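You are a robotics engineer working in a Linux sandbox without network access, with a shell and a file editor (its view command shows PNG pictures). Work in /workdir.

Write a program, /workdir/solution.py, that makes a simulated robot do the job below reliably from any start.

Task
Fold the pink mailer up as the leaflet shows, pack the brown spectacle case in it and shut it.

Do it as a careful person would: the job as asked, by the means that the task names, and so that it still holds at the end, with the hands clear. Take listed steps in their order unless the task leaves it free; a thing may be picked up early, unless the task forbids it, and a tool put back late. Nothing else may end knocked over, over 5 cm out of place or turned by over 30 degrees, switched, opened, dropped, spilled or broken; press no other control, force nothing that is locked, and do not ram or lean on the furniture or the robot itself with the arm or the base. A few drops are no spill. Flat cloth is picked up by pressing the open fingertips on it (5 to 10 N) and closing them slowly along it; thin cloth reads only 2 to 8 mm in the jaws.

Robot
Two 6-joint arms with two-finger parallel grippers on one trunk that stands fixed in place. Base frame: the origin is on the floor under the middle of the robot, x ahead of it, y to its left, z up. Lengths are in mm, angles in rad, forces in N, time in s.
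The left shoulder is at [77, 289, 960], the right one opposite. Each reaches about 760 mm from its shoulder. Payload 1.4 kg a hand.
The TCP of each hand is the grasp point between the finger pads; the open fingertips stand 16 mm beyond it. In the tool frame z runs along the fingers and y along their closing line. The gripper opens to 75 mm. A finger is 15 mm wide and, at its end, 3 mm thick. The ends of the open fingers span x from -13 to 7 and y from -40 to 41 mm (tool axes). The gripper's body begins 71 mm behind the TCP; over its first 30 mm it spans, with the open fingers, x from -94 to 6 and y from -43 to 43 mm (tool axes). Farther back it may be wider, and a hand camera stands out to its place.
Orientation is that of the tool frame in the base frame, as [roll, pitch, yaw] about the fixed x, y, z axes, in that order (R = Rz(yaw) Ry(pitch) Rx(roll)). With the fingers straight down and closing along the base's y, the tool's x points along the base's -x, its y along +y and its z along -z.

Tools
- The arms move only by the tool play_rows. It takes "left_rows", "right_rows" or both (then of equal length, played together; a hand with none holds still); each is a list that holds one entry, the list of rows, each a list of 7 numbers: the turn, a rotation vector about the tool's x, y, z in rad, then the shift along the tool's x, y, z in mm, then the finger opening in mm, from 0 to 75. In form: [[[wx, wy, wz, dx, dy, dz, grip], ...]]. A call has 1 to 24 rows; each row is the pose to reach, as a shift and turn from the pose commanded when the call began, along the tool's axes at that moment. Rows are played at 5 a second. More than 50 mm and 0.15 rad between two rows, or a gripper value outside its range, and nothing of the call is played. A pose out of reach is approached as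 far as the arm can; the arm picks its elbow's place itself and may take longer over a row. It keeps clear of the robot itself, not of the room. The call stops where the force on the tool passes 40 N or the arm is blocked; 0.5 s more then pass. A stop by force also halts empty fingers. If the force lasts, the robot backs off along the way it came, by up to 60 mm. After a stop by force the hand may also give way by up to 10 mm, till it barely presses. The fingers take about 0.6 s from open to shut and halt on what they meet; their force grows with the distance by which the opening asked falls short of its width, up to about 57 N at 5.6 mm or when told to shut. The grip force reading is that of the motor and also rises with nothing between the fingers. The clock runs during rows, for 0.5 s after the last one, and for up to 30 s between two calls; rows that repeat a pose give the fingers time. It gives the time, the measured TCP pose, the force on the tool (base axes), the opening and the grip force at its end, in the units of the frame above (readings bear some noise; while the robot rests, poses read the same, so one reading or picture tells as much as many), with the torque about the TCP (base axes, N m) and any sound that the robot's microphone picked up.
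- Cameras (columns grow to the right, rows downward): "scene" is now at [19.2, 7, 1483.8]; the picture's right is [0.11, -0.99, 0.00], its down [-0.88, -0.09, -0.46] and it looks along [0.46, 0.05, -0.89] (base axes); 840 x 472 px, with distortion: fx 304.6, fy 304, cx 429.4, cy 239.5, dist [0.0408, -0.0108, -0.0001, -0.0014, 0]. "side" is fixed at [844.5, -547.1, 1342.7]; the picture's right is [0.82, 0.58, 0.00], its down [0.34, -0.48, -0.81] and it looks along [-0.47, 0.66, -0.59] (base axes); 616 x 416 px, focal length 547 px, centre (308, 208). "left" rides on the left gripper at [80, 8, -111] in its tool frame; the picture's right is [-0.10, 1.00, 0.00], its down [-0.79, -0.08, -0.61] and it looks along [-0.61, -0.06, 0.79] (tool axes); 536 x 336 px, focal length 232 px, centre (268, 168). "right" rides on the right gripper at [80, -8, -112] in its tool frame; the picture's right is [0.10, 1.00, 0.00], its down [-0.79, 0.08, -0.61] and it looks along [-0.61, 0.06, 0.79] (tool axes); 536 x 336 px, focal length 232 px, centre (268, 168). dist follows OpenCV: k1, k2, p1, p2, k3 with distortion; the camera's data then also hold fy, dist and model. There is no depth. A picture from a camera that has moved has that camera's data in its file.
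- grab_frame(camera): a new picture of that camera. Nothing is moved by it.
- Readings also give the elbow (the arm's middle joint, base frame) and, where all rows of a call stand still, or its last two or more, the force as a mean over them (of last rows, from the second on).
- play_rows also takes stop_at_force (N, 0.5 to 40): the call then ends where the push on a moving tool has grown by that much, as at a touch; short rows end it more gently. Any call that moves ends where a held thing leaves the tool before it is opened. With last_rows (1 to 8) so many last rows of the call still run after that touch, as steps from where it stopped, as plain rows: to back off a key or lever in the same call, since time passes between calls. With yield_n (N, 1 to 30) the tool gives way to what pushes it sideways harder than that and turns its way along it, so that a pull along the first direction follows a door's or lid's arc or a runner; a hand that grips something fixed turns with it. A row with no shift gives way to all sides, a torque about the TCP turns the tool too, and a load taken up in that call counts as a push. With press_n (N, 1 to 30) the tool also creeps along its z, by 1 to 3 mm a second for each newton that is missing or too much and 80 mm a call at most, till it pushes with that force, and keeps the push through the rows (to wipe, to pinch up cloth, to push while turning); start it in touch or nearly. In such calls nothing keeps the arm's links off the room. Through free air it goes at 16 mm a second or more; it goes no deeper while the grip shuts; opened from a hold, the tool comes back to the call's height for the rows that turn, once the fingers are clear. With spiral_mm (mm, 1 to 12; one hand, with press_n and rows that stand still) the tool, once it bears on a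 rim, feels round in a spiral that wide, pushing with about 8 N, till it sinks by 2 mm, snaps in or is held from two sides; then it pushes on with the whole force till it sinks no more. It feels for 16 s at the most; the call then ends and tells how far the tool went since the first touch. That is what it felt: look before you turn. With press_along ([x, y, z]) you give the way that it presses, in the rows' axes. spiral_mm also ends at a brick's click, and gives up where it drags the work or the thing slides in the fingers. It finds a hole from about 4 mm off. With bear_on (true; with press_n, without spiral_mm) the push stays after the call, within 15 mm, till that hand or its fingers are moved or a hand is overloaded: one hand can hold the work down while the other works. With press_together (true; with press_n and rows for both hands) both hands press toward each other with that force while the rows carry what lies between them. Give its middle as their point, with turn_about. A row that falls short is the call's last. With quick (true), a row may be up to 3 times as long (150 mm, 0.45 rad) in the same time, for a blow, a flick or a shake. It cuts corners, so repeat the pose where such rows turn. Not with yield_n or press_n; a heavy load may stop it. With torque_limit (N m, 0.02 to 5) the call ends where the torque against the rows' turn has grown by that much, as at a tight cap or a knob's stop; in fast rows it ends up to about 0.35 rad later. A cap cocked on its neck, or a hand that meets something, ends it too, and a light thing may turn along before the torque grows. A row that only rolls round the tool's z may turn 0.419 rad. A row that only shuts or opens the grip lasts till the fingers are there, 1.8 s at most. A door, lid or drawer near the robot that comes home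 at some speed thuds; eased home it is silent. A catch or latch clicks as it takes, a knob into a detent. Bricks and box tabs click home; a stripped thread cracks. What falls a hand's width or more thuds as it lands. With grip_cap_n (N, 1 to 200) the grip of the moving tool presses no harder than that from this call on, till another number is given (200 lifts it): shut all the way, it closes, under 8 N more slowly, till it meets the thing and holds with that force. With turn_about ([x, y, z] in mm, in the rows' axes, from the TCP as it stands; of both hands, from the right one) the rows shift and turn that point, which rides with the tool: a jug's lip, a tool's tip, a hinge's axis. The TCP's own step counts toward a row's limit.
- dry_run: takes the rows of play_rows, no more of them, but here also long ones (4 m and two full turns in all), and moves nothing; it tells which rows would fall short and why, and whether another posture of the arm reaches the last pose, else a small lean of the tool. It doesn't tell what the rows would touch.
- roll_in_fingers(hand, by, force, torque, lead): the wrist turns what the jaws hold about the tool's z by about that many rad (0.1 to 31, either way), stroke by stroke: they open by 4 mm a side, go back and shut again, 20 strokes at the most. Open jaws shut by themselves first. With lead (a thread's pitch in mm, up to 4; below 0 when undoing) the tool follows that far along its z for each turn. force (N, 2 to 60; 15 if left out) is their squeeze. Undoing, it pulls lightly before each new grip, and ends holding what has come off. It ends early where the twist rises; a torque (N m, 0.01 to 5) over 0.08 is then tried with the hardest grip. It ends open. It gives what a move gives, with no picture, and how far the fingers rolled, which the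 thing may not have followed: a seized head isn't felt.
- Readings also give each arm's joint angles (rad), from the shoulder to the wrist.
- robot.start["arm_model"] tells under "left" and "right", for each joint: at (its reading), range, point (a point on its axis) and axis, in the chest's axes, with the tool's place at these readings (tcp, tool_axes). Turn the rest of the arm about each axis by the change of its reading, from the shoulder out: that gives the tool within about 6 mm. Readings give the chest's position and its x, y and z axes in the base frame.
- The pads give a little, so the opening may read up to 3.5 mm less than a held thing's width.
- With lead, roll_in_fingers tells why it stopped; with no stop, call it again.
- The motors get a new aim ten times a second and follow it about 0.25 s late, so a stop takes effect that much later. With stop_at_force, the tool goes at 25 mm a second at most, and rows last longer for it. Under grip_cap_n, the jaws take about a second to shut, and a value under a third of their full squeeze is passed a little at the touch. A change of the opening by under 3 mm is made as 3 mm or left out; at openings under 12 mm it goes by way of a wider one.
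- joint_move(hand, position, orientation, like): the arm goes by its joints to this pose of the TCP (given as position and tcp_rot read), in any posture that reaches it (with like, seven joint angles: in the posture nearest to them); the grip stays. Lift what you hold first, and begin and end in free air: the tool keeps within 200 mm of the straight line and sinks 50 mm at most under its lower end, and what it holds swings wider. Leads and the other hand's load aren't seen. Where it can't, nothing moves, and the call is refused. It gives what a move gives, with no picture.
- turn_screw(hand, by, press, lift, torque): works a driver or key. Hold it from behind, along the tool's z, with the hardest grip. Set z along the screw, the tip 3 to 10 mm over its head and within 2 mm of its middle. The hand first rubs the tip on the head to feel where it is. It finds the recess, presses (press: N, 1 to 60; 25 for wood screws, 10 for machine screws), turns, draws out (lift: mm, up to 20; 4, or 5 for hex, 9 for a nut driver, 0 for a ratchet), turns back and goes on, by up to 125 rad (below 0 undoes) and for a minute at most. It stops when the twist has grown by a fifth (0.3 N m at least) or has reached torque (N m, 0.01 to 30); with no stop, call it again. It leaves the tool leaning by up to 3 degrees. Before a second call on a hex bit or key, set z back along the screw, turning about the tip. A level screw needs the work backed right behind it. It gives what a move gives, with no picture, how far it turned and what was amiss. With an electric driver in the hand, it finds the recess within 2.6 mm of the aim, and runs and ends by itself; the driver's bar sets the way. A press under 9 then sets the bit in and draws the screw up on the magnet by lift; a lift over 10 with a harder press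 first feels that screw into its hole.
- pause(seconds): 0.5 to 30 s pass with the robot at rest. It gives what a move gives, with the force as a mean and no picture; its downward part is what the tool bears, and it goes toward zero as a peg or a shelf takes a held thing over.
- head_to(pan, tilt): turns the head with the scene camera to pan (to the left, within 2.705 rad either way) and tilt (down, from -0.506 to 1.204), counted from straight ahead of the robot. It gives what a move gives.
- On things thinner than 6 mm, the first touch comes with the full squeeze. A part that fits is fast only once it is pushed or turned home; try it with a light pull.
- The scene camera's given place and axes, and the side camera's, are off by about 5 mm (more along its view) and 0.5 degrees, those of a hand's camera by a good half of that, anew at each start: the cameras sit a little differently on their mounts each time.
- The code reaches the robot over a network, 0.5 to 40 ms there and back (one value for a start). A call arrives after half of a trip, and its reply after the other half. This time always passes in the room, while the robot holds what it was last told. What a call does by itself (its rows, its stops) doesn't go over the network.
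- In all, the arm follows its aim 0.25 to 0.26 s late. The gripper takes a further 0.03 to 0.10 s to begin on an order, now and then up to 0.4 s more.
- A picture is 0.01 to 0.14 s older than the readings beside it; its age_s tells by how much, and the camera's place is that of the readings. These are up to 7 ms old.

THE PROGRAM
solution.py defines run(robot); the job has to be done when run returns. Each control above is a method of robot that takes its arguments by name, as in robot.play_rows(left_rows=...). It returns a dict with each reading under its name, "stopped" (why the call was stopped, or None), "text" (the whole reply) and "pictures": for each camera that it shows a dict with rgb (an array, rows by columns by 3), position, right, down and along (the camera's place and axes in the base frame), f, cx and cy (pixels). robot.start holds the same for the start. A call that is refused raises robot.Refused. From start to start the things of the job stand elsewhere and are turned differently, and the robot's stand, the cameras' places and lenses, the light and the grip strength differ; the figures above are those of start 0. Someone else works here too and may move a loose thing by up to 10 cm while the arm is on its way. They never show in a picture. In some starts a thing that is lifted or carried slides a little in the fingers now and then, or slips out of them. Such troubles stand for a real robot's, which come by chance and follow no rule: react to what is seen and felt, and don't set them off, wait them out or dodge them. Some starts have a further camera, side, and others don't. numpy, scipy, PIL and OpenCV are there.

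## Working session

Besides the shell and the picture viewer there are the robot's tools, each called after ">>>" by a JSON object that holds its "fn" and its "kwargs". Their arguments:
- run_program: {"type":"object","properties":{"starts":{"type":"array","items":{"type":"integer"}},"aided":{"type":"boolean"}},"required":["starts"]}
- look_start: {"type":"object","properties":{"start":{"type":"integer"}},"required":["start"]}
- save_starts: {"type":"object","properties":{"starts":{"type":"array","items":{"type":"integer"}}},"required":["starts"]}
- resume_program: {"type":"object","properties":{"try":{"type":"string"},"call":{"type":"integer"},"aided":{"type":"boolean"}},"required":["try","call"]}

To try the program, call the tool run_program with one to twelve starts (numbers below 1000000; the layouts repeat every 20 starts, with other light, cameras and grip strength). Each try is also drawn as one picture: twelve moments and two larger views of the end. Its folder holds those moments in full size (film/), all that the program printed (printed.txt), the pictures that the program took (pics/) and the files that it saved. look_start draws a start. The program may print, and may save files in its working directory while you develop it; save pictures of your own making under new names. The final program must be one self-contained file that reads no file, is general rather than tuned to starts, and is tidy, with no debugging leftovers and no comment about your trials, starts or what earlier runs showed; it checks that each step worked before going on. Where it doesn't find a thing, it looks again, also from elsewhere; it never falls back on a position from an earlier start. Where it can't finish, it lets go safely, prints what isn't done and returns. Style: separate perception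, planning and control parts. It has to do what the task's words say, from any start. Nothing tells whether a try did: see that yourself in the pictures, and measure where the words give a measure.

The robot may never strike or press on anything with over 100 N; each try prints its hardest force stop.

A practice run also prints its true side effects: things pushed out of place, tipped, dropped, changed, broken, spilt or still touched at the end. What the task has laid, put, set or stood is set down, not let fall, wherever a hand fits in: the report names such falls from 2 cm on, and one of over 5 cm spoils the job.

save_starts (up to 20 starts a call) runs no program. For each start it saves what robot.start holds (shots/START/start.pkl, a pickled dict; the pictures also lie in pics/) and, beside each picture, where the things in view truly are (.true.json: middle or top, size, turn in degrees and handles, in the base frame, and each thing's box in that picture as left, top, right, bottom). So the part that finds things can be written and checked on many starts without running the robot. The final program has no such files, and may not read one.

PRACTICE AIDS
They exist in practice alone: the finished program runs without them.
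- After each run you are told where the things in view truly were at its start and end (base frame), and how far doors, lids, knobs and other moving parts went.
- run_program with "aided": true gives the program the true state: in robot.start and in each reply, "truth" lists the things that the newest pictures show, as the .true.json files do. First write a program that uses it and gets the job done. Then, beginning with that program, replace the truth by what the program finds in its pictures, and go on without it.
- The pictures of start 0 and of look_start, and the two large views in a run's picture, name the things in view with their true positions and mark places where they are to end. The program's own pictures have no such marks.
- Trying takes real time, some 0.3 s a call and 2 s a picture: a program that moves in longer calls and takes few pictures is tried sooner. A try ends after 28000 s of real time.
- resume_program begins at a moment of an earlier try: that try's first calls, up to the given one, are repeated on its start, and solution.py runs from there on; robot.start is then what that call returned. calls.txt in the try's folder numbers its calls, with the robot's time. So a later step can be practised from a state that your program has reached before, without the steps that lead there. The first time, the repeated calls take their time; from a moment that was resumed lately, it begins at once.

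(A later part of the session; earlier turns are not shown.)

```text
truly, at the start (base frame, mm): pink mailer middle [360.0, 81.0, 741.0], turned 3.0 degrees; brown spectacle case middle [575.0, -41.0, 756.0], turned -98.0 degrees; pink mailer inside top [360.0, 85.0, 743.0], turned 3.0 degrees; pink mailer lid middle [353.0, 243.0, 741.0], turned to -0.0 degrees (shut 90.0, open 0.0); pink mailer back wall middle [356.0, 163.0, 741.0], turned to -0.0 degrees (shut 90.0, open 0.0); pink mailer left lid wing middle [247.0, 240.0, 741.0], turned to 0.0 degrees (shut 90.0, open 0.0); pink mailer tuck flap middle [349.0, 320.0, 741.0], turned to -0.0 degrees (shut 90.0, open 0.0); pink mailer left back ear middle [237.0, 156.0, 741.0], turned to 0.0 degrees (shut 90.0, open 0.0); pink mailer right lid wing middle [458.0, 250.0, 741.0], turned to 0.0 degrees (shut 90.0, open 0.0); pink mailer right back ear middle [476.0, 167.0, 741.0], turned to 0.0 degrees (shut 90.0, open 0.0); pink mailer left outer wall middle [236.0, 75.0, 741.0], turned to -0.0 degrees (shut 90.0, open 0.0); pink mailer left wall top middle [207.0, 74.0, 741.0], turned to 0.0 degrees (shut 90.0, open 0.0); pink mailer left inner wall middle [179.0, 73.0, 741.0], turned to 0.0 degrees (shut 90.0, open 0.0); pink mailer right outer wall middle [484.0, 87.0, 741.0], turned to -0.0 degrees (shut 90.0, open 0.0); leaflet middle [547.0, 407.0, 873.0], turned -46.0 degrees; pink mailer front wall middle [364.0, -1.0, 741.0], turned to 0.0 degrees (shut 90.0, open 0.0)
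truly, at the end (base frame, mm): pink mailer middle [418.0, 8.0, 741.0], turned -88.0 degrees; brown spectacle case middle [423.0, 11.0, 759.0], turned -83.0 degrees; pink mailer inside top [422.0, 8.0, 743.0], turned -88.0 degrees; leaflet middle [551.0, 412.0, 873.0], turned -44.0 degrees; pink mailer right wall top middle [422.0, -87.0, 793.0], turned to 75.3 degrees (shut 90.0, open 0.0); pink mailer left wall top middle [415.0, 103.0, 793.0], turned to 88.9 degrees (shut 90.0, open 0.0); pink mailer right front ear middle [390.0, -88.0, 766.0], turned to 89.5 degrees (shut 90.0, open 0.0); pink mailer left front ear middle [383.0, 102.0, 766.0], turned to 89.5 degrees (shut 90.0, open 0.0); pink mailer left outer wall middle [415.0, 107.0, 767.0], turned to 89.4 degrees (shut 90.0, open 0.0); pink mailer right outer wall middle [422.0, -90.0, 767.0], turned to 89.7 degrees (shut 90.0, open 0.0); pink mailer right inner wall middle [422.0, -83.0, 769.0], turned to 103.6 degrees (shut 90.0, open 0.0); pink mailer left inner wall middle [415.0, 100.0, 768.0], turned to 90.3 degrees (shut 90.0, open 0.0); pink mailer right lid wing middle [421.0, -77.0, 772.0], turned to 94.9 degrees (shut 90.0, open 0.0); pink mailer left lid wing middle [415.0, 93.0, 772.0], turned to 96.7 degrees (shut 90.0, open 0.0); pink mailer left back ear middle [446.0, 104.0, 765.0], turned to 89.5 degrees (shut 90.0, open 0.0); pink mailer right back ear middle [453.0, -86.0, 765.0], turned to 89.5 degrees (shut 90.0, open 0.0)
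truly, parts that move: pink mailer lid turns from 90 (shut) to 0 (open) degrees: -0 at the start, -4.1 to 91.1 on the way, 91.1 at the end; pink mailer back wall turns from 90 (shut) to 0 (open) degrees: -0 at the start, -0.4 to 143.4 on the way, 91.3 at the end; pink mailer left lid wing turns from 90 (shut) to 0 (open) degrees: 0 at the start, -0.6 to 172 on the way, 96.7 at the end; pink mailer tuck flap turns from 90 (shut) to 0 (open) degrees: -0 at the start, -0 to 119.3 on the way, 88.4 at the end; pink mailer left back ear turns from 90 (shut) to 0 (open) degrees: 0 at the start, -19 to 159.6 on the way, 89.5 at the end; pink mailer right lid wing turns from 90 (shut) to 0 (open) degrees: 0 at the start, 0 to 172 on the way, 94.9 at the end; pink mailer right back ear turns from 90 (shut) to 0 (open) degrees: 0 at the start, -6 to 154.4 on the way, 89.5 at the end; pink mailer left outer wall turns from 90 (shut) to 0 (open) degrees: -0 at the start, -3.4 to 90.5 on the way, 89.4 at the end

start 51: the program ran to its end; ended at 1176 s after 683 calls; force stops 0; side effects: none; picture: runs/124_start51/film.png
truly, at the start (base frame, mm): pink mailer middle [357.0, 98.0, 741.0], turned -26.0 degrees; brown spectacle case middle [621.0, -11.0, 756.0], turned 158.0 degrees; pink mailer inside top [359.0, 101.0, 743.0], turned -26.0 degrees; pink mailer left back ear middle [286.0, 223.0, 741.0], turned to 0.0 degrees (shut 90.0, open 0.0); pink mailer left lid wing middle [335.0, 292.0, 741.0], turned to 0.0 degrees (shut 90.0, open 0.0); pink mailer back wall middle [393.0, 171.0, 741.0], turned to -0.0 degrees (shut 90.0, open 0.0); pink mailer left outer wall middle [246.0, 153.0, 741.0], turned to -0.0 degrees (shut 90.0, open 0.0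); pink mailer lid middle [429.0, 243.0, 741.0], turned to -0.0 degrees (shut 90.0, open 0.0); pink mailer left wall top middle [220.0, 166.0, 741.0], turned to 0.0 degrees (shut 90.0, open 0.0); pink mailer left inner wall middle [195.0, 178.0, 741.0], turned to 0.0 degrees (shut 90.0, open 0.0); pink mailer tuck flap middle [463.0, 312.0, 741.0], turned to -0.0 degrees (shut 90.0, open 0.0); pink mailer left front ear middle [214.0, 79.0, 741.0], turned to -0.0 degrees (shut 90.0, open 0.0); pink mailer front wall middle [321.0, 25.0, 741.0], turned to 0.0 degrees (shut 90.0, open 0.0); pink mailer right lid wing middle [524.0, 198.0, 741.0], turned to 0.0 degrees (shut 90.0, open 0.0); pink mailer right back ear middle [500.0, 117.0, 741.0], turned to 0.0 degrees (shut 90.0, open 0.0); pink mailer right outer wall middle [468.0, 43.0, 741.0], turned to -0.0 degrees (shut 90.0, open 0.0)
truly, at the end (base frame, mm): pink mailer middle [402.0, 9.0, 741.0], turned -89.0 degrees; brown spectacle case middle [407.0, 11.0, 759.0], turned -88.0 degrees; pink mailer inside top [406.0, 9.0, 743.0], turned -89.0 degrees; pink mailer right wall top middle [404.0, -86.0, 793.0], turned to 82.1 degrees (shut 90.0, open 0.0); pink mailer left wall top middle [401.0, 105.0, 793.0], turned to 88.3 degrees (shut 90.0, open 0.0); pink mailer right front ear middle [372.0, -86.0, 766.0], turned to 89.5 degrees (shut 90.0, open 0.0); pink mailer left front ear middle [368.0, 104.0, 766.0], turned to 89.5 degrees (shut 90.0, open 0.0); pink mailer left outer wall middle [401.0, 108.0, 767.0], turned to 89.4 degrees (shut 90.0, open 0.0); pink mailer right outer wall middle [404.0, -89.0, 767.0], turned to 89.5 degrees (shut 90.0, open 0.0); pink mailer right inner wall middle [404.0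, -82.0, 768.0], turned to 97.0 degrees (shut 90.0, open 0.0); pink mailer left inner wall middle [401.0, 101.0, 768.0], turned to 90.9 degrees (shut 90.0, open 0.0); pink mailer right lid wing middle [404.0, -76.0, 772.0], turned to 94.0 degrees (shut 90.0, open 0.0); pink mailer left lid wing middle [400.0, 95.0, 772.0], turned to 95.5 degrees (shut 90.0, open 0.0); pink mailer left back ear middle [432.0, 105.0, 765.0], turned to 89.5 degrees (shut 90.0, open 0.0); pink mailer right back ear middle [435.0, -85.0, 765.0], turned to 89.5 degrees (shut 90.0, open 0.0); leaflet middle [660.0, 351.0, 873.0], turned -42.0 degrees
truly, parts that move: pink mailer left back ear turns from 90 (shut) to 0 (open) degrees: 0 at the start, -18.6 to 158.4 on the way, 89.5 at the end; pink mailer left lid wing turns from 90 (shut) to 0 (open) degrees: 0 at the start, -0.6 to 172 on the way, 95.5 at the end; pink mailer back wall turns from 90 (shut) to 0 (open) degrees: -0 at the start, -0.1 to 143.1 on the way, 91.3 at the end; pink mailer left outer wall turns from 90 (shut) to 0 (open) degrees: -0 at the start, -2.8 to 90.5 on the way, 89.4 at the end; pink mailer lid turns from 90 (shut) to 0 (open) degrees: -0 at the start, -3.6 to 91.1 on the way, 91.1 at the end; pink mailer left wall top turns from 90 (shut) to 0 (open) degrees: 0 at the start, -0.1 to 101.8 on the way, 88.3 at the end; pink mailer left inner wall turns from 90 (shut) to 0 (open) degrees: 0 at the start, -0.2 to 110.3 on the way, 90.9 at the end; pink mailer tuck flap turns from 90 (shut) to 0 (open) degrees: -0 at the start, -0 to 126.8 on the way, 88.4 at the end

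start 52: the program ran to its end; ended at 1243 s after 730 calls; force stops 1, the hardest at 40 N; side effects: none; picture: runs/124_start52/film.png
truly, at the start (base frame, mm): pink mailer middle [407.0, 110.0, 741.0], turned -17.0 degrees; brown spectacle case middle [624.0, -93.0, 756.0], turned -149.0 degrees; pink mailer inside top [408.0, 114.0, 743.0], turned -17.0 degrees; pink mailer left outer wall middle [289.0, 147.0, 741.0], turned to -0.0 degrees (shut 90.0, open 0.0); pink mailer left wall top middle [261.0, 155.0, 741.0], turned to 0.0 degrees (shut 90.0, open 0.0); pink mailer left inner wall middle [234.0, 164.0, 741.0], turned to 0.0 degrees (shut 90.0, open 0.0); pink mailer left back ear middle [317.0, 222.0, 741.0], turned to 0.0 degrees (shut 90.0, open 0.0); pink mailer left front ear middle [269.0, 68.0, 741.0], turned to -0.0 degrees (shut 90.0, open 0.0); pink mailer back wall middle [431.0, 188.0, 741.0], turned to -0.0 degrees (shut 90.0, open 0.0); pink mailer front wall middle [383.0, 32.0, 741.0], turned to 0.0 degrees (shut 90.0, open 0.0); pink mailer left lid wing middle [355.0, 298.0, 741.0], turned to 0.0 degrees (shut 90.0, open 0.0); pink mailer lid middle [455.0, 265.0, 741.0], turned to -0.0 degrees (shut 90.0, open 0.0); pink mailer right outer wall middle [526.0, 73.0, 741.0], turned to -0.0 degrees (shut 90.0, open 0.0); pink mailer right back ear middle [545.0, 152.0, 741.0], turned to 0.0 degrees (shut 90.0, open 0.0); pink mailer right front ear middle [497.0, -3.0, 741.0], turned to -0.0 degrees (shut 90.0, open 0.0); pink mailer tuck flap middle [478.0, 338.0, 741.0], turned to -0.0 degrees (shut 90.0, open 0.0)
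truly, at the end (base frame, mm): pink mailer middle [403.0, -15.0, 741.0], turned -89.0 degrees; brown spectacle case middle [408.0, -16.0, 759.0], turned -88.0 degrees; pink mailer inside top [407.0, -15.0, 743.0], turned -89.0 degrees; pink mailer right wall top middle [405.0, -111.0, 793.0], turned to 75.7 degrees (shut 90.0, open 0.0); pink mailer right front ear middle [373.0, -111.0, 766.0], turned to 89.5 degrees (shut 90.0, open 0.0); pink mailer right outer wall middle [405.0, -114.0, 767.0], turned to 89.6 degrees (shut 90.0, open 0.0); pink mailer right inner wall middle [405.0, -107.0, 769.0], turned to 103.2 degrees (shut 90.0, open 0.0); pink mailer right lid wing middle [405.0, -101.0, 772.0], turned to 93.4 degrees (shut 90.0, open 0.0); pink mailer left wall top middle [401.0, 80.0, 793.0], turned to 85.9 degrees (shut 90.0, open 0.0); pink mailer left front ear middle [369.0, 79.0, 766.0], turned to 89.5 degrees (shut 90.0, open 0.0); pink mailer right back ear middle [436.0, -110.0, 765.0], turned to 89.5 degrees (shut 90.0, open 0.0); pink mailer left outer wall middle [401.0, 83.0, 767.0], turned to 89.5 degrees (shut 90.0, open 0.0); pink mailer left inner wall middle [401.0, 76.0, 768.0], turned to 93.2 degrees (shut 90.0, open 0.0); pink mailer left lid wing middle [401.0, 70.0, 772.0], turned to 96.3 degrees (shut 90.0, open 0.0); pink mailer left back ear middle [432.0, 80.0, 765.0], turned to 89.5 degrees (shut 90.0, open 0.0); leaflet middle [654.0, 377.0, 873.0], turned -37.0 degrees
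truly, parts that move: pink mailer left outer wall turns from 90 (shut) to 0 (open) degrees: -0 at the start, -5.3 to 90.5 on the way, 89.5 at the end; pink mailer left wall top turns from 90 (shut) to 0 (open) degrees: 0 at the start, -0.1 to 98.9 on the way, 85.9 at the end; pink mailer left inner wall turns from 90 (shut) to 0 (open) degrees: 0 at the start, -0.1 to 108.5 on the way, 93.2 at the end; pink mailer left back ear turns from 90 (shut) to 0 (open) degrees: 0 at the start, -18.1 to 156.3 on the way, 89.5 at the end; pink mailer left front ear turns from 90 (shut) to 0 (open) degrees: -0 at the start, -74.5 to 165 on the way, 89.5 at the end; pink mailer back wall turns from 90 (shut) to 0 (open) degrees: -0 at the start, -0.2 to 143 on the way, 91.3 at the end; pink mailer front wall turns from 90 (shut) to 0 (open) degrees: 0 at the start, -0.1 to 159.7 on the way, 89.1 at the end; pink mailer left lid wing turns from 90 (shut) to 0 (open) degrees: 0 at the start, 0 to 172 on the way, 96.3 at the end

start 55: the program ran to its end; ended at 1195 s after 677 calls; force stops 0; side effects: none; picture: runs/124_start55/film.png
truly, at the start (base frame, mm): pink mailer middle [379.0, 56.0, 741.0], turned -73.0 degrees; brown spectacle case middle [671.0, -81.0, 756.0], turned 114.0 degrees; pink mailer inside top [382.0, 58.0, 743.0], turned -73.0 degrees; pink mailer left front ear middle [266.0, 147.0, 741.0], turned to -0.0 degrees (shut 90.0, open 0.0); pink mailer left outer wall middle [342.0, 175.0, 741.0], turned to -0.0 degrees (shut 90.0, open 0.0); pink mailer left wall top middle [333.0, 202.0, 741.0], turned to 0.0 degrees (shut 90.0, open 0.0); pink mailer left inner wall middle [325.0, 229.0, 741.0], turned to 0.0 degrees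 (shut 90.0, open 0.0); pink mailer front wall middle [301.0, 32.0, 741.0], turned to 0.0 degrees (shut 90.0, open 0.0); pink mailer right front ear middle [337.0, -82.0, 741.0], turned to -0.0 degrees (shut 90.0, open 0.0); pink mailer left back ear middle [420.0, 194.0, 741.0], turned to 0.0 degrees (shut 90.0, open 0.0); pink mailer back wall middle [457.0, 81.0, 741.0], turned to -0.0 degrees (shut 90.0, open 0.0); pink mailer right wall top middle [424.0, -90.0, 741.0], turned to 0.0 degrees (shut 90.0, open 0.0); pink mailer right inner wall middle [432.0, -117.0, 741.0], turned to 0.0 degrees (shut 90.0, open 0.0); pink mailer right outer wall middle [415.0, -62.0, 741.0], turned to -0.0 degrees (shut 90.0, open 0.0); pink mailer left lid wing middle [504.0, 206.0, 741.0], turned to 0.0 degrees (shut 90.0, open 0.0); pink mailer lid middle [534.0, 104.0, 741.0], turned to -0.0 degrees (shut 90.0, open 0.0)
truly, at the end (base frame, mm): pink mailer middle [398.0, -6.0, 741.0], turned -89.0 degrees; brown spectacle case middle [401.0, -6.0, 759.0], turned -87.0 degrees; pink mailer inside top [402.0, -6.0, 743.0], turned -89.0 degrees; pink mailer right wall top middle [400.0, -101.0, 793.0], turned to 77.7 degrees (shut 90.0, open 0.0); pink mailer left wall top middle [396.0, 89.0, 793.0], turned to 90.3 degrees (shut 90.0, open 0.0); pink mailer right front ear middle [368.0, -102.0, 766.0], turned to 89.5 degrees (shut 90.0, open 0.0); pink mailer left front ear middle [364.0, 88.0, 766.0], turned to 89.5 degrees (shut 90.0, open 0.0); pink mailer right outer wall middle [400.0, -104.0, 767.0], turned to 89.6 degrees (shut 90.0, open 0.0); pink mailer left outer wall middle [396.0, 93.0, 767.0], turned to 89.4 degrees (shut 90.0, open 0.0); pink mailer right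 inner wall middle [400.0, -97.0, 769.0], turned to 101.3 degrees (shut 90.0, open 0.0); pink mailer left inner wall middle [396.0, 85.0, 767.0], turned to 88.9 degrees (shut 90.0, open 0.0); pink mailer right lid wing middle [399.0, -92.0, 772.0], turned to 94.6 degrees (shut 90.0, open 0.0); pink mailer left lid wing middle [396.0, 79.0, 772.0], turned to 96.3 degrees (shut 90.0, open 0.0); pink mailer left back ear middle [427.0, 90.0, 765.0], turned to 89.5 degrees (shut 90.0, open 0.0); pink mailer right back ear middle [431.0, -100.0, 765.0], turned to 89.5 degrees (shut 90.0, open 0.0); leaflet middle [632.0, 335.0, 873.0], turned -51.0 degrees
truly, parts that move: pink mailer left front ear turns from 90 (shut) to 0 (open) degrees: -0 at the start, -76.8 to 172 on the way, 89.5 at the end; pink mailer left outer wall turns from 90 (shut) to 0 (open) degrees: -0 at the start, -3 to 90.5 on the way, 89.4 at the end; pink mailer left wall top turns from 90 (shut) to 0 (open) degrees: 0 at the start, -0.1 to 98.8 on the way, 90.3 at the end; pink mailer left inner wall turns from 90 (shut) to 0 (open) degrees: 0 at the start, 0 to 104.4 on the way, 88.9 at the end; pink mailer front wall turns from 90 (shut) to 0 (open) degrees: 0 at the start, 0 to 160.5 on the way, 89.1 at the end; pink mailer right front ear turns from 90 (shut) to 0 (open) degrees: -0 at the start, -76.8 to 153.2 on the way, 89.5 at the end; pink mailer left back ear turns from 90 (shut) to 0 (open) degrees: 0 at the start, -20.7 to 156.2 on the way, 89.5 at the end; pink mailer back wall turns from 90 (shut) to 0 (open) degrees: -0 at the start, -0.2 to 143.9 on the way, 91.4 at the end
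```

```bash
cd /workdir; cat odd | head -30; ./odd 124 | cut -c1-230 | head -120
```

```text
#!/bin/sh
# odd RUN : only unusual steps
/workdir/brief $1 | python3 -c "
import sys,re
L=[l.rstrip() for l in sys.stdin if '~~' not in l and 'left the tool' not in l and 'click, click' not in l]
def name(l):
    m=re.match(r'\d+@\d+ ([a-z ]+?) (\d) ',l); return m and (m[1],int(m[2]))
for i,l in enumerate(L):
    n=name(l); m=re.match(r'\d+@.*?\[(\S+) (\S+) (\S+)\]',l)
    if l.startswith('    packed'):
        if name(L[i-1]) and name(L[i-1])[0] in('pack case','centre case'): print(l)
        continue
    if l.startswith('    case'): continue
    if m:
        end=next((k for k in range(i,len(L)) if L[k].startswith('===')),len(L))
        again=n and n[0] not in('slide blank','shift tray') and (n[1]>1 or any(name(k)==(n[0],2) for k in L[i:end]))
        if not(again or abs(float(m[1]))>6 or abs(float(m[2]))+abs(float(m[3]))>22 or not n or n[0]=='centre case'): continue
    print(re.sub(r' +',' ',l.replace('/workdir/runs/',''))[:125])
"
=== 124_start40
 calibrated [8, 8] 1.26
 fetch_case: the case isn't in the jaws
1@69 411,38,-78 [0 0 1] ERR lid+4
8@222 raise front wall 1 429,-6,-71 [0 0 0] front=36 ERR RW-6
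9@252 raise front wall 2 429,-5,-71 [0 0 0] front=88 LFE=-37 RFE=-36 ERR LW-7
    packed [7 7 19] 1 seen [8 6 1]
24@657 fold tuck 1 317,-28,-67 [20 23 -98] lid=22 tuck=62
25@661 316,-28,-67 [0 -1 0]
26@672 shift tray 1 414,-17,-99 [-12 18 15] tuck=54
27@683 shift tray 2 444,-26,-106 [-19 28 45] lid=31 tuck=69 ERR RW-9
28@687 445,-25,-106 [0 -1 1] ERR RW-6
29@715 shut lid 1 404,-4,-111 [-5 -9 -46] lid=23 tuck=63
30@719 403,-3,-111 [0 0 -1] ERR RW-11
31@730 shift tray 1 424,-27,-117 [-30 28 25] tuck=60
32@734 424,-28,-117 [0 1 0]
 shut_lid: the left hand can't reach its place
33@742 shut lid 2 424,-28,-117 [0 0 0]
 shut_lid: the left hand can't reach its place
34@750 shut lid 3 424,-27,-117 [0 0 0]
 shut_lid: the left hand can't reach its place
35@758 shut lid 4 423,-27,-117 [0 0 0]
 shut_lid: the left hand can't reach its place
36@766 shut lid 5 424,-27,-117 [0 0 0] ERR RW-8
 shut_lid: the left hand can't reach its place
37@774 shut lid 6 424,-28,-117 [0 0 0] ERR RW-7
 TROUBLE the step 'shut lid' doesn't succeed
=== 124_start41
 calibrated [8, 8] 0.75
1@61 481,86,-68 [0 1 0]
    packed [-2 7 19] 2 seen [-3 7 2]
19@515 centre case 1 402,61,-84 [-2 2 -9]
    packed [1 6 19] 2 seen [-1 6 1]
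=== 124_start43
 calibrated [8, 7] 0.78
1@60 275,101,-38 [0 3 1] ERR LI+7 LFE+16
    packed [1 6 19] 2 seen [2 5 2]
=== 124_start45
 calibrated [8, 6] 0.87
1@60 360,110,-59 [0 1 1]
 !! t842 ["right hand out of reach, : row 1 (row 1: the arm can't take that pose from this posture; short by 0.0 mm and 0.07 
 pack_case: the arm can't take that pose from this posture
16@488 pack case 1 425,33,-71 [-1 11 -25]
    packed [2 10 19] 0 seen [5 10 1]
=== 124_start46
 calibrated [8, 8] 0.86
1@71 384,158,-52 [0 1 0]
5@144 lift front wall 1 446,106,-66 [3 -3 20] front=24
    packed [3 8 19] 2 seen [4 9 3]
21@586 double wing right 1 379,72,-100 [-20 -23 -26] RW=47
22@590 379,71,-100 [0 1 0]
24@629 double wing right 2 380,77,-102 [-20 -22 -26] RW=50 ERR LW+7
25@633 381,77,-102 [0 0 1]
27@672 double wing right 3 381,78,-103 [-20 -23 -27]
28@676 382,79,-103 [0 0 0]
30@715 double wing right 4 413,66,-80 [3 -7 6] RW=66
31@743 double wing right 5 418,74,-77 [3 -7 6]
 TROUBLE the step 'double wing right' doesn't succeed
=== 124_start47
 calibrated [8, 8] 0.83
1@66 416,3,-11 [0 0 -1]
4@120 lift side flap left 1 430,-21,-69 [0 1 0] LI=14
5@136 lift side flap left 2 430,-20,-69 [0 -1 0] LI=25
    packed [1 6 19] 1 seen [3 5 1]
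=== 124_start48
 calibrated [8, 8] 0.9
1@67 357,97,-27 [0 2 0]
 pack_case: the case isn't in the jaws
17@507 pack case 1 431,7,-66 [0 0 1]
18@526 pack case 2 426,3,-68 [-2 1 -6]
    packed [0 9 19] 1 seen [3 9 3]
=== 124_start49
 calibrated [8, 8] 0.9
1@59 376,251,-15 [0 1 -1]
    packed [2 8 19] 0 seen [4 8 0]
=== 124_start50
 calibrated [8, 8] 0.97
1@59 357,74,2 [0 1 -2]
6@151 lift side flap left 1 440,-19,-65 [0 -1 0] LI=17
8@189 lift front wall 1 456,-11,-63 [4 5 20] front=23
10@224 lift side flap left 2 435,-18,-67 [0 -1 0] LI=27
    packed [-3 4 19] 4 seen [-1 4 4]
=== 124_start51
 calibrated [8, 5] 0.77
1@61 357,90,-28 [0 2 0]
    packed [-3 4 19] 2 seen [1 5 2]
=== 124_start52
 calibrated [8, 8] 0.95
1@60 408,113,-17 [0 1 0]
 !! t590 ['stopped in row 3 (left hand): the force on the tool passed its limit at 40 N (the readings are from after the stop
 crease_side_wall: stopped in row 3 (left hand): the force on the tool passed its limit at 40 N (the readings are from after 
12@328 crease side wall right 1 423,26,-73 [-3 -13 -6] RO=18 RT=6
13@363 crease side wall right 2 424,25,-73 [0 1 1] RO=28 RT=45 RI=8
    packed [0 3 19] 2 seen [0 3 2]
21@586 double wing left 1 406,-11,-88 [-2 8 7] LW=65
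22@614 double wing left 2 406,-17,-87 [1 5 0] LW=96
=== 124_start55
 calibrated [8, 8] 0.8
1@71 384,60,-72 [0 1 1]
    packed [0 5 19] 2 seen [5 6 3]
```

```bash
cd /workdir; ./step 124_start46 'double wing right 1' 110; ./step 124_start46 'double wing right 4' 110; ./step 124_start52 'double wing left 1' 110; ./step 124_start40 'fold tuck 1' 130; ./step 124_start41 'fold tuck 1' 130
```

```text
>> double wing right 1
  .r [119 29 125] err [1 0 -2] F0+0 box [0 0 0] LW=98
  .r [111 26 121] err [0 0 -2] F1+0 box [-1 0 0] LW=104 front=87 RW=52
  .r [103 20 121] err [-1 -2 -2] F1+0 box [-1 0 -1] LW=109 front=89 RW=64
  .r [94 28 109] err [1 -2 -3] F2+0 box [-1 0 -2] LW=114 RW=75
  .r [88 28 109] err [0 -2 -3] F2+0 box [-2 -1 -2] LW=120 RW=88
  ~~ box [-3, -3, -4] call 570 double_wing | bench.drive(3, **{side: push, other: [braced(held, [way])[0] for 
  .r [86 34 116] err [-2 -2 -2] F2-0 box [-3 -3 -4] LW=121 RW=90
  .r [89 36 115] err [1 1 -2] F2+0 box [-4 -4 -5] LW=122 front=89 RW=83
  .r [90 37 116] err [2 1 -1] F2+1 box [-4 -4 -6] LW=122 front=90
  ~~ box [-9, -11, -14] call 573 double_wing | bench.drive(3, **{side: push, other: [braced(held, [way])[0] fo
  .r [87 60 118] err [0 0 1] F2+1 box [-12 -14 -17] LW=130 back=90 front=89 RW=47
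  ~~ box [-3, -3, -3] call 574 double_wing | bench.drive(3, **{side: push, other: [braced(held, [way])[0] for 
  .r [72 65 118] err [-7 0 1] F2-1 box [-15 -17 -19] LW=127
  .r [66 68 117] err [-3 0 0] F2-1 box [-15 -17 -20] LW=121
  .r [59 75 119] err [-1 2 2] F2-2 box [-15 -18 -21] LW=115 front=91
  .r [56 80 115] err [2 1 -2] F1-1 box [-15 -18 -21] 
  .r [52 87 115] err [3 1 -1] F1-0 box [-15 -18 -21] front=90
flat    r tip [55 49 115] err [2 2 -1] rot 0 f [0 0 1] w1/0N box [-15 -18 -21] LW=115 RW=47
  ~~ box [-4, -3, -7] call 581 double_wing | bench.move(side, leave)
free    r tip [138 26 155] err [1 1 -2] rot 0 f [-2 -3 -1] w66/0N box [-19 -22 -26] LW=117
LOOK21 call 586 t1042 at 379,72,-100 moved [-20 -23 -26] vs [0 0 0] 0.84 front=89 back=90 LO=89 LT=89 LI=90 LF
>> double wing right 4
  .r [115 25 124] err [1 -1 -3] F0+0 box [-1 1 0] LW=99
  .r [108 22 121] err [0 0 -3] F0+0 box [-1 1 0] LW=104 RW=58
  .r [99 28 108] err [0 -1 -3] F1+0 box [-1 0 -1] LW=110 RW=68
  .r [92 26 109] err [-1 -2 -2] F2+0 box [-1 0 -1] LW=115 front=89 RW=78
  .r [85 26 109] err [-2 -3 -3] F2-0 box [-2 0 -2] LW=119 front=91 RW=90
  .r [86 32 116] err [-2 -1 -1] F2-1 box [-2 -1 -3] LW=120 front=90 RW=88
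  ~~ box [-2, -1, -3] call 700 double_wing | bench.drive(3, **{side: push, other: [braced(held, [way])[0] for 
  .r [88 33 116] err [2 3 -2] F2-0 box [-3 -1 -3] front=88 RW=84
  .r [89 34 115] err [2 3 -2] F2+0 box [-3 -3 -4] front=91 RW=86
  .r [83 29 117] err [-2 -4 0] F2-0 box [-4 -3 -4] front=89 RW=102
  ~~ box [4, 1, 6] call 703 double_wing | bench.drive(3, **{side: push, other: [braced(held, [way])[0] for hel
  .r [74 16 116] err [-2 -3 -1] F2-1 box [1 0 3] LW=111 RW=108
  .r [72 21 117] err [3 0 0] F2+0 box [2 0 4] LW=104 RW=111
  ~~ box [3, -2, 3] call 705 double_wing | bench.drive(3, **{side: push, other: [braced(held, [way])[0] for he
  .r [70 24 117] err [7 2 0] F2+1 box [4 -1 7] LW=98 front=91 RW=113
  ~~ box [0, -6, 2] call 706 double_wing | bench.drive(3, **{side: push, other: [braced(held, [way])[0] for he
  .r [70 28 115] err [6 1 -1] F1+3 box [4 -7 8] front=89 RW=114
  .r [70 31 115] err [5 1 -1] F1+3 box [5 -9 10] front=88 RW=115
flat    r tip [58 48 115] err [5 1 -1] rot 1 f [5 -2 1] w41/35N box [5 -9 10] LW=97 front=88 RW=115
free    r tip [138 26 155] err [1 1 -1] rot 0 f [0 0 -1] w66/0N box [2 -6 6] front=90 RW=66
LOOK30 call 715 t1266 at 413,66,-80 moved [3 -7 6] vs [1 -1 0] 0.86 front=89 back=89 LO=89 LT=89 LI=90 LFE=90 
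>> double wing left 1
  .l [-119 29 127] err [-1 2 0] F0+0 box [-1 -2 1] lid=-1 RW=44 front=88
  .l [-112 21 123] err [1 1 0] F1+0 box [-2 -1 1] LW=54 RW=48
  .l [-103 17 123] err [1 -1 0] F1-0 box [-1 -1 -1] LW=66 RW=53
  .l [-95 25 111] err [0 -1 0] F2-0 box [-1 0 -1] LW=78 RW=58
  .l [-87 24 111] err [1 -1 0] F2-1 box [-1 0 -1] LW=92 lid=-0 RW=63
  .l [-87 31 118] err [0 1 0] F2-1 box [0 0 -2] LW=90 RW=66
  .l [-89 30 117] err [-1 3 0] F2-0 box [0 1 -4] LW=89 RW=67
  ~~ box [1, 5, -3] call 572 double_wing | bench.drive(3, **{side: push, other: [braced(held, [way])[0] for he
  .l [-88 28 115] err [-1 0 -2] F2-0 box [1 2 -5] LW=92 RW=68
  .l [-84 26 116] err [2 -3 -1] F2-1 box [1 2 -5] LW=101
  ~~ box [-3, -3, 5] call 574 double_wing | bench.drive(3, **{side: push, other: [braced(held, [way])[0] for h
  .l [-75 17 115] err [0 -4 -2] F2-1 box [-2 -1 1] LW=107 RW=64 front=88
  ~~ box [-2, -1, 3] call 575 double_wing | bench.drive(3, **{side: push, other: [braced(held, [way])[0] for h
  .l [-73 21 116] err [-5 1 -1] F2+0 box [-4 -2 4] LW=110 RW=63 front=90
  .l [-72 25 115] err [-8 4 -1] F2+2 box [-5 0 7] LW=113 RW=62
  ~~ box [-1, 8, 6] call 577 double_wing | bench.drive(3, **{side: push, other: [braced(held, [way])[0] for he
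  .l [-72 28 115] err [-7 3 -1] F1+3 box [-5 7 9] RW=64
  .l [-71 32 116] err [-6 4 -1] F1+3 box [-6 9 12] LW=113
flat    l tip [-59 51 116] err [-6 4 -1] rot 2 f [-6 0 1] w41/33N box [-6 9 12] LW=113 RW=64
  ~~ box [0, 3, 5] call 580 double_wing | bench.move(other, [counter[0]])
  ~~ box [3, -2, -8] call 581 double_wing | bench.move(side, leave)
free    l tip [-137 27 155] err [0 1 -1] rot 0 f [0 0 -2] w66/0N box [-2 7 6] LW=65 RW=44
LOOK21 call 586 t1005 at 406,-11,-88 moved [-2 8 7] vs [1 0 0] 0.90 front=89 back=90 LO=90 LT=86 LI=93 LFE=90 
>> fold tuck 1
  ~~ box [-1, 1, -15] call 635 fold_tuck | hook_lid(bench, hook[0])
  ~~ box [0, 0, -7] call 638 fold_tuck | bench.chase(left=hook[:1] * 2 + hook, right=[fold[0].shifted([0, -y, 4
  .l [9 36 79] err [0 3 -1] F1+0 box [-1 0 -22] front=90 lid=35
  .l [9 37 80] err [0 4 0] F1+0 box [-1 0 -22] lid=34 tuck=42
  .l [9 40 81] err [1 7 1] F1+0 box [-1 0 -22] lid=30 tuck=57
  .r [-6 -69 96] err [0 -3 0] F1+0 box [-1 0 -22] 
  .l [10 42 82] err [1 9 2] F2+0 box [-1 0 -22] lid=26 tuck=75
  .r [-6 -61 88] err [1 4 0] F2+0 box [-1 0 -22] 
  .l [9 43 83] err [1 10 3] F3+0 box [-1 0 -22] LO=88 lid=23 tuck=93
  .r [-6 -52 79] err [1 11 -2] F3+0 box [-1 0 -22] 
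  .l [9 44 84] err [1 11 3] F4+0 box [-1 0 -22] lid=20 tuck=108
  .r [-6 -39 72] err [1 19 -2] F4-0 box [-1 0 -22] 
  .l [9 45 83] err [1 12 3] F5+0 box [-1 0 -22] lid=18 tuck=114
  .r [-6 -32 70] err [1 22 3] F5-1 box [-1 0 -22] 
  .l [10 44 83] err [1 11 3] F5+0 box [-1 0 -22] tuck=120
  .r [-5 -22 64] err [3 25 1] F5-2 box [-1 0 -22] 
  .l [11 41 83] err [2 8 2] F5+0 box [-1 0 -22] lid=22
  .r [-5 -23 59] err [3 15 -3] F6-2 box [-1 0 -22] 
  .l [11 39 81] err [2 6 1] F6+0 box [-1 -1 -22] LO=90 RO=88 lid=24
  .r [-4 -23 55] err [3 7 -7] F6-2 box [-1 -1 -22] 
  .l [12 41 82] err [2 7 2] F6+0 box [-1 -1 -22] lid=21 tuck=122
  .r [-3 -13 57] err [4 9 -5] F5-1 box [-1 -1 -22] 
  ~~ box [21, 16, -57] call 649 fold_tuck | bench.chase(left=hook[:1] * 2 + hook, right=[fold[0].shifted([0, -y, 4
  .l [10 77 54] err [-12 -15 -27] F6+0 box [20 15 -79] RO=87 lid=14 tuck=91
  .r [-4 84 85] err [-9 34 23] F6-3 box [20 15 -79] 
  ~~ box [0, 0, -15] call 650 fold_tuck | bench.chase(left=hook[:1] * 2 + hook, right=[fold[0].shifted([0, -y, 4
  .l [10 75 56] err [-7 -30 -24] F6+0 box [20 20 -94] lid=17 tuck=68
  .r [-11 69 69] err [-6 4 7] F6-3 box [20 20 -94] 
bent    r tip [-14 -32 69] err [-2 16 13] rot 4 f [0 2 -1] w0/0N box [20 20 -94] RO=87 lid=17 tuck=68
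  ~~ box [0, 0, -5] call 652 fold_tuck | bench.move("right", bench.entries["right"])
LOOK24 call 657 t1117 at 317,-28,-67 moved [20 23 -98] vs [0 1 1] 0.81 front=88 back=89 lid=22 tuck=62 LO=89 LT=91 LI=88 LFE=90 LB
>> fold tuck 1
  ~~ box [-2, -2, 3] call 615 fold_tuck | bench.hold("right", [fold[0].shifted([60, -22, 40]), fold[0].shifted([
  .l [12 12 82] err [0 3 2] F1+0 box [-1 -2 1] front=90 lid=53
  .l [12 10 79] err [0 0 -1] F1+0 box [-1 -2 1] lid=57
  .l [11 8 80] err [-1 -2 0] F1+0 box [0 -2 1] tuck=35
  .r [-7 -86 96] err [-1 3 -1] F1+0 box [0 -2 1] 
  .l [12 7 80] err [0 -2 0] F2+0 box [0 -2 1] tuck=39
  .r [-6 -85 91] err [0 3 2] F2+0 box [0 -2 1] 
  .l [12 7 79] err [0 -3 -1] F3+0 box [0 -2 1] lid=59 tuck=48
  .r [-6 -84 83] err [0 1 1] F3-0 box [0 -2 1] 
  .l [11 6 79] err [-1 -4 -1] F4+0 box [0 -2 1] lid=60 tuck=56
  .r [-6 -82 73] err [0 0 -2] F4-0 box [0 -2 1] 
  .l [11 5 78] err [-1 -5 -2] F5+0 box [0 -2 1] tuck=68
  .r [-6 -77 66] err [0 0 -2] F5-0 box [0 -2 1] 
  .l [11 5 78] err [-1 -5 -2] F5+0 box [0 -2 1] tuck=74
  .r [-5 -71 62] err [1 -2 -1] F6+0 box [0 -2 1] 
  .l [12 5 78] err [0 -5 -2] F5+0 box [0 -2 1] tuck=79
  .r [-5 -67 59] err [1 -6 -3] F5+1 box [0 -2 1] 
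  .l [12 5 81] err [1 -4 1] F6+0 box [0 -1 1] lid=57 tuck=97
  .r [-5 -53 58] err [2 0 -4] F6+1 box [0 -1 1] 
  .l [14 5 85] err [3 -5 5] F6+0 box [0 -1 1] lid=53 tuck=114
  .r [-5 -39 61] err [2 6 -1] F6+0 box [0 -1 1] 
  .l [13 5 85] err [2 -4 4] F6+0 box [0 -1 1] tuck=117
  .r [-5 -36 61] err [2 1 -1] F6+0 box [0 -1 1] 
  .l [12 7 83] err [1 -3 3] F6+0 box [0 -1 0] 
  .r [-5 -34 60] err [2 1 -2] F6+1 box [0 -1 0] 
bent    r tip [-6 -34 60] err [5 1 -5] rot 2 f [1 -4 -1] w0/11N box [0 -1 0] lid=53 tuck=118
LOOK25 call 635 t1104 at 397,62,-86 moved [0 0 0] vs [0 2 -1] 0.78 front=89 back=91 lid=36 tuck=62 LO=90 LT=85 LI=94 LFE=90 LBE=90
```

```bash
cd /workdir; for r in runs/121_* runs/124_*; do awk -v r=$r '/>> crease lid/{f=1} f&&/^lower/{match($0,/box.*/);a=substr($0,RSTART,40)} f&&/^LOOK/{match($0,/moved.*vs [^]]*]/);m=substr($0,RSTART,RLENGTH);match($0,/lid=[0-9]* tuck=[0-9]*/);l=substr($0,RSTART,RLENGTH);f=0;g=1} g&&/hook_lid/{match($0,/box [^]]*]/);h=h substr($0,RSTART,RLENGTH)} END{print substr(r,6),a,"|",m,l,"|",h}' $r/out.txt; done; ./step 124_start40 'crease lid 1' 150; ./step 124_start52 'crease side wall right 1' 200 | head -12;  ./step 124_start45 'pack case 1' 200 | head -12; ./step 124_start48 'pack case 1' 200 | head; grep -B2 -A2 "isn't in the jaws" runs/124_start40/out.txt | cut -c1-150
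```

```text
121_start33 box [0 0 2] lid=73 tuck=42 | moved [1 0 2] vs [0 1 0] lid=37 tuck=32 | 
121_start34 box [0 -1 0] lid=74 tuck=45 | moved [0 1 2] vs [0 1 1] lid=37 tuck=33 | 
121_start36 box [0 0 -2] lid=74 tuck=47 | moved [0 -1 2] vs [1 -1 2] lid=37 tuck=34 | 
121_start37 box [-1 0 -4] lid=77 tuck=41 | moved [-1 -1 -3] vs [0 -1 -1] lid=39 tuck=32 | 
121_start38  |   | 
121_start39 box [1 0 -2] tuck=42 lid=75 | moved [0 -1 -1] vs [-1 0 1] lid=38 tuck=33 | 
121_start42 box [1 0 -3] tuck=44 lid=76 | moved [0 -1 -1] vs [0 0 0] lid=38 tuck=33 | 
121_start44 box [-1 2 -5] tuck=45 lid=76 | moved [-1 0 -2] vs [1 -2 2] lid=38 tuck=34 | 
124_start40 box [1 0 10] lid=41 tuck=43 | moved [1 0 10] vs [0 0 0] lid=30 tuck=35 | box [-1, 1, -15]box [-2, 0, -10]box [0, 0, -7]
124_start41 box [0 -2 1] lid=72 tuck=48 | moved [0 -1 1] vs [0 2 -1] lid=36 tuck=34 | 
124_start43 box [1 -1 -8] lid=77 tuck=41 | moved [2 -1 -3] vs [0 0 2] lid=39 tuck=33 | 
124_start45 box [0 -1 -3] lid=76 tuck=43 | moved [0 -1 -1] vs [0 0 2] lid=39 tuck=33 | 
124_start46  |   | 
124_start47 box [0 -2 -3] tuck=50 lid=75 back=92 | moved [-1 -3 -1] vs [-1 0 0] lid=38 tuck=36 | 
124_start48 box [0 -1 -2] tuck=43 lid=76 | moved [0 -2 0] vs [0 0 -1] lid=39 tuck=33 | 
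124_start49 box [-1 -2 0] back=92 lid=73 tuck=48 | moved [0 -1 0] vs [1 1 0] lid=37 tuck=34 | 
124_start50 box [0 -3 -4] tuck=44 lid=76 | moved [0 -2 0] vs [0 2 2] lid=39 tuck=33 | 
124_start51 box [-1 0 -3] tuck=47 lid=74 | moved [0 0 0] vs [1 0 2] lid=38 tuck=34 | 
124_start52 box [1 -1 -6] tuck=40 lid=76 | moved [1 -1 -6] vs [0 0 0] lid=39 tuck=31 | 
124_start55 box [0 -2 -2] lid=76 tuck=45 | moved [1 -1 2] vs [-1 2 1] lid=38 tuck=33 | 
>> crease lid 1
  ~~ box [1, 0, 11] call 627 crease_lid | bench.move("right", ways, step=8)
lower   r tip [9 -80 60] err [-1 -9 -5] rot 2 f [0 -1 2] w0/11N box [1 0 10] lid=41 tuck=43
LOOK23 call 632 t1077 at 414,-0,-87 moved [1 0 10] vs [0 0 0] 0.84 front=89 back=91 lid=30 tuck=35 LO=90 LT=91 LI=88 LFE=90 LBE=90 LW=96 RO=90 RT=76 R
>> crease side wall right 1
  .r [195 -2 5] err [-2 -4 -2] F1-1 box [-1 -1 0] RO=1 RT=1 RI=21
  .r [161 -5 4] err [-12 -6 -2] F4-3 box [-1 -1 0] RO=8 RT=5 RI=30
  .r [160 -3 9] err [-3 -4 -2] F2-2 box [-1 -1 0] RO=11 RI=29
  .r [156 0 17] err [2 -2 -2] F4-2 box [-1 -1 0] RO=18 RT=7 RI=31
  .r [151 1 24] err [6 -1 -2] F4-2 box [-1 -1 0] RO=26 RI=29
  .r [143 -3 24] err [1 -4 -5] F4-1 box [-1 -1 0] RO=35 RT=4 RI=24
  .r [141 -3 24] err [-2 -4 -5] F2-2 box [-1 -1 0] RO=37 RT=3 RI=22
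  !! t588 ['stopped in row 1 (right hand): the held thing left the tool; ']
  !! t589 ['stopped in row 3 (right hand): the held thing left the tool; ']
  ~~ box [-1, -5, 1] call 320 crease_side_wall | bench.drive(5, **{side: clamp_ways(side, radius)})
  !! t590 ['stopped in row 3 (left hand): the force on the tool passed its limit at 40 N (the readings are from after the stop); ']
>> pack case 1
case [627 -210] 11 [638.0, -208.0, 756.0] 11.0
over    r tip [226 9 22] err [0 -4 -5] rot 1 f [0 0 -2] w52/28N box [0 -2 -4] LI=94 LT=85 back=89 front=89
over    r tip [216 -12 75] err [0 -5 -6] rot 1 f [0 1 -2] w52/29N box [0 -2 -4] 
over    r tip [4 -12 75] err [3 -4 -6] rot 1 f [1 -3 -1] w52/29N box [0 -2 -4] 
  ~~ box [1, -4, -4] call 480 pack_case | seat_case(bench, seated)
down    r tip [1 0 13] err [0 -2 4] rot 0 f [1 -1 6] w52/29N box [0 -2 -4] 
  !! t842 ["right hand out of reach, approached as far as the arm can: row 1 (row 1: the arm can't take that pose from this posture; short by 0.0 mm and 0.07 rad)"]
pack_case: the arm can't take that pose from this posture
  ~~ box [-2, 13, -23] call 485 look | Bench.look(self); state(self, f"s{TRUTH['n']:02d}", quiet=True)
LOOK16 call 488 t848 at 425,33,-71 moved [-1 11 -25] vs [0 1 3] 0.76 front=88 back=89 LO=89 LT=85 LI=94 LFE=90 LBE=90 RO=90 RT=83 RI=96 RFE=90 RBE=90 cpu4 ERR 
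>> pack case 1
case [627 -255] 3 [630.0, -258.0, 756.0] 2.0
pack_case: the case isn't in the jaws
LOOK17 call 507 t887 at 431,7,-66 moved [0 0 1] vs [0 1 0] 0.83 front=89 back=89 LO=89 LT=88 LI=91 LFE=90 LBE=90 RO=90 RT=81 RI=99 RFE=90 RBE=90 cpu2 ERR 
calibrated [8, 8] 1.26
case [618 -109] 9 goal [630 -279] [606.0, -123.0, 756.0] -175.0 0
fetch_case: the case isn't in the jaws
case [616 -185] 7 goal [630 -279] [603.0, -197.0, 756.0] -176.0 0
set     r tip [353 128 5] err [0 -4 0] rot 1 f [-1 0 7] w52/28N box [0 0 0] 
```

```bash
cd /workdir/src; sed -n 1,75p p2_model.py | cut -c1-170; grep -n "def crease_moment" -A14 p2_model.py; grep -n "def finger_corners" -B3 -A14 p*.py | cut -c1-170
```

```text
# ------------------------------------------------------------------ the mailer

TABLE_Z = 740.0
BOARD = 2.8


def on_table(x, y, yaw):
    return pose(turn(Z, yaw), [x, y, TABLE_Z])


def blank_panels():
    """name: (parent, a point on the crease, way out from the crease, outline), all flat."""
    def mirrored(half):
        return half + [(-x, y) for x, y in half[::-1]]

    notch = [(10 * sin(a), -108 + 10 * cos(a)) for a in (15, 40, 65, 90)]
    tuck = [(84, 217.5), (84, 242), (82, 251), (77, 257.5), (70, 261.5), (62, 262.5)]
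    ear = [(95, 58.5), (146, 59), (149, 62), (149, 90), (137, 98), (124, 104), (95, 106.5)]
    wing = [(87.5, 110.5), (100, 115), (111, 124), (124, 142), (130.5, 159), (130.5, 196),
            (87.5, 211)]
    panels = {
        "base": (None, 0 * X, 0 * X, mirrored([(98, -56.5), (98, 56.5)])),
        "front": ("base", -56.5 * Y, -Y, mirrored(notch + [(95, -108), (95, -56.5)])),
        "back": ("base", 56.5 * Y, Y, mirrored([(95, 56.5), (95, 107.5)])),
        "lid": ("back", 107.5 * Y, Y, mirrored([(87.5, 107.5), (87.5, 217.5)])),
        "tuck": ("lid", 217.5 * Y, Y, mirrored(tuck)),
    }
    for side, s in (("left", -1), ("right", 1)):
        def add(name, parent, x, outline, t=1):
            outline = [(s * a, t * b) for a, b in outline][::s * t]
            panels[f"{side} {name}"] = (parent, s * x * X, s * X, outline)

        add("outer", "base", 98, [(98, -56.5), (149.5, -56.5), (149.5, 56.5), (98, 56.5)])
        add("top", f"{side} outer", 149.5, [(149.5, -55), (156.5, -54), (156.5, 54), (149.5, 55)])
        add("inner", f"{side} top", 156.5,
            [(156.5, -54), (206.5, -51.5), (206.5, 51.5), (156.5, 54)])
        add("front ear", "front", 95, ear, -1)
        add("back ear", "back", 95, ear)
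        add("wing", "lid", 87.5, wing)
    return panels


PANELS = blank_panels()
NAMES = list(PANELS)
CASE = np.array([150, 52, 32.0])
BLANK_REACH = 280


def panel_poses(angles):
    """Takes each panel's flat coordinates (z from mid-board) into the mailer's frame."""
    poses = {"base": pose(np.eye(3), Z * BOARD / 2)}
    for name, (parent, crease, out, _) in PANELS.items():
        if parent:
            fold = turn((out[1], -out[0], 0), angles.get(name, 0))
            poses[name] = poses[parent] @ pose(fold, crease - fold @ crease)
    return np.array(list(poses.values()))


def crease_lines(poses):
    """A point on each panel's crease and the axis that it folds about, in the poses' frame."""
    points = np.array([apply(p, panel[1]) for p, panel in zip(poses, PANELS.values())])
    axes = np.array([p[:3, :3] @ np.cross(panel[2], Z) for p, panel in zip(poses, PANELS.values())])
    return points, axes


def carries(name, other):
    """Whether folding the first panel moves the other one."""
    return other is not None and (other == name or carries(name, PANELS[other][0]))


CARRIES = np.array([[carries(name, other) for other in NAMES] for name in NAMES])


def crease_moment(name, angle, rest):
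75:def crease_moment(name, angle, rest):
76-    """About what it takes (N mm) to hold a crease at an angle; it keeps a set past 9 degrees."""
77-    bent = angle - max(rest, 0.545 * (angle - 9))
78-    if name in ("lid", "tuck"):
79-        return min(4.5 * bent, 200)
80-    return (5.5 if name in ("front", "back") else 1.2) * bent
81-
82-
83-def bend_of(angles, side):
84-    """The angle between a side's outer and inner wall, which its two close creases share."""
85-    return angles[f"{side} top"] + angles[f"{side} inner"]
86-
87-
88-def roll(side, outer, bend):
89-    top = np.interp(bend, [25, 55, 95], [0, 50, 88])
p3_arm.py-99-    return pose(Rotation.from_matrix(axes).as_matrix(), picture["position"])
p3_arm.py-100-
p3_arm.py-101-
p3_arm.py:102:def finger_corners(side, opening):
p3_arm.py-103-    """The hull of one finger in the tool's frame; side is +1 or -1 along its y."""
p3_arm.py-104-    sections = ((16, -2, 2.5), (0, -15, 6), (-20, -33, 14), (-40, -59, 22), (-56, -92, 28))
p3_arm.py-105-    return np.array([(x, side * (opening / 2 + y), z)
p3_arm.py-106-                     for z, back, thick in sections for x in (back, 8) for y in (0, thick)])
p3_arm.py-107-
p3_arm.py-108-
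p3_arm.py-109-PALM = np.array([(x, y, z) for x in (-100, 10) for y in (-45, 45) for z in (-56, -90)])
p3_arm.py-110-CAMERA_BODY = np.array([(x, y, z) for x in (55, 100) for y in (-30, 30) for z in (-84, -135)])
p3_arm.py-111-
```

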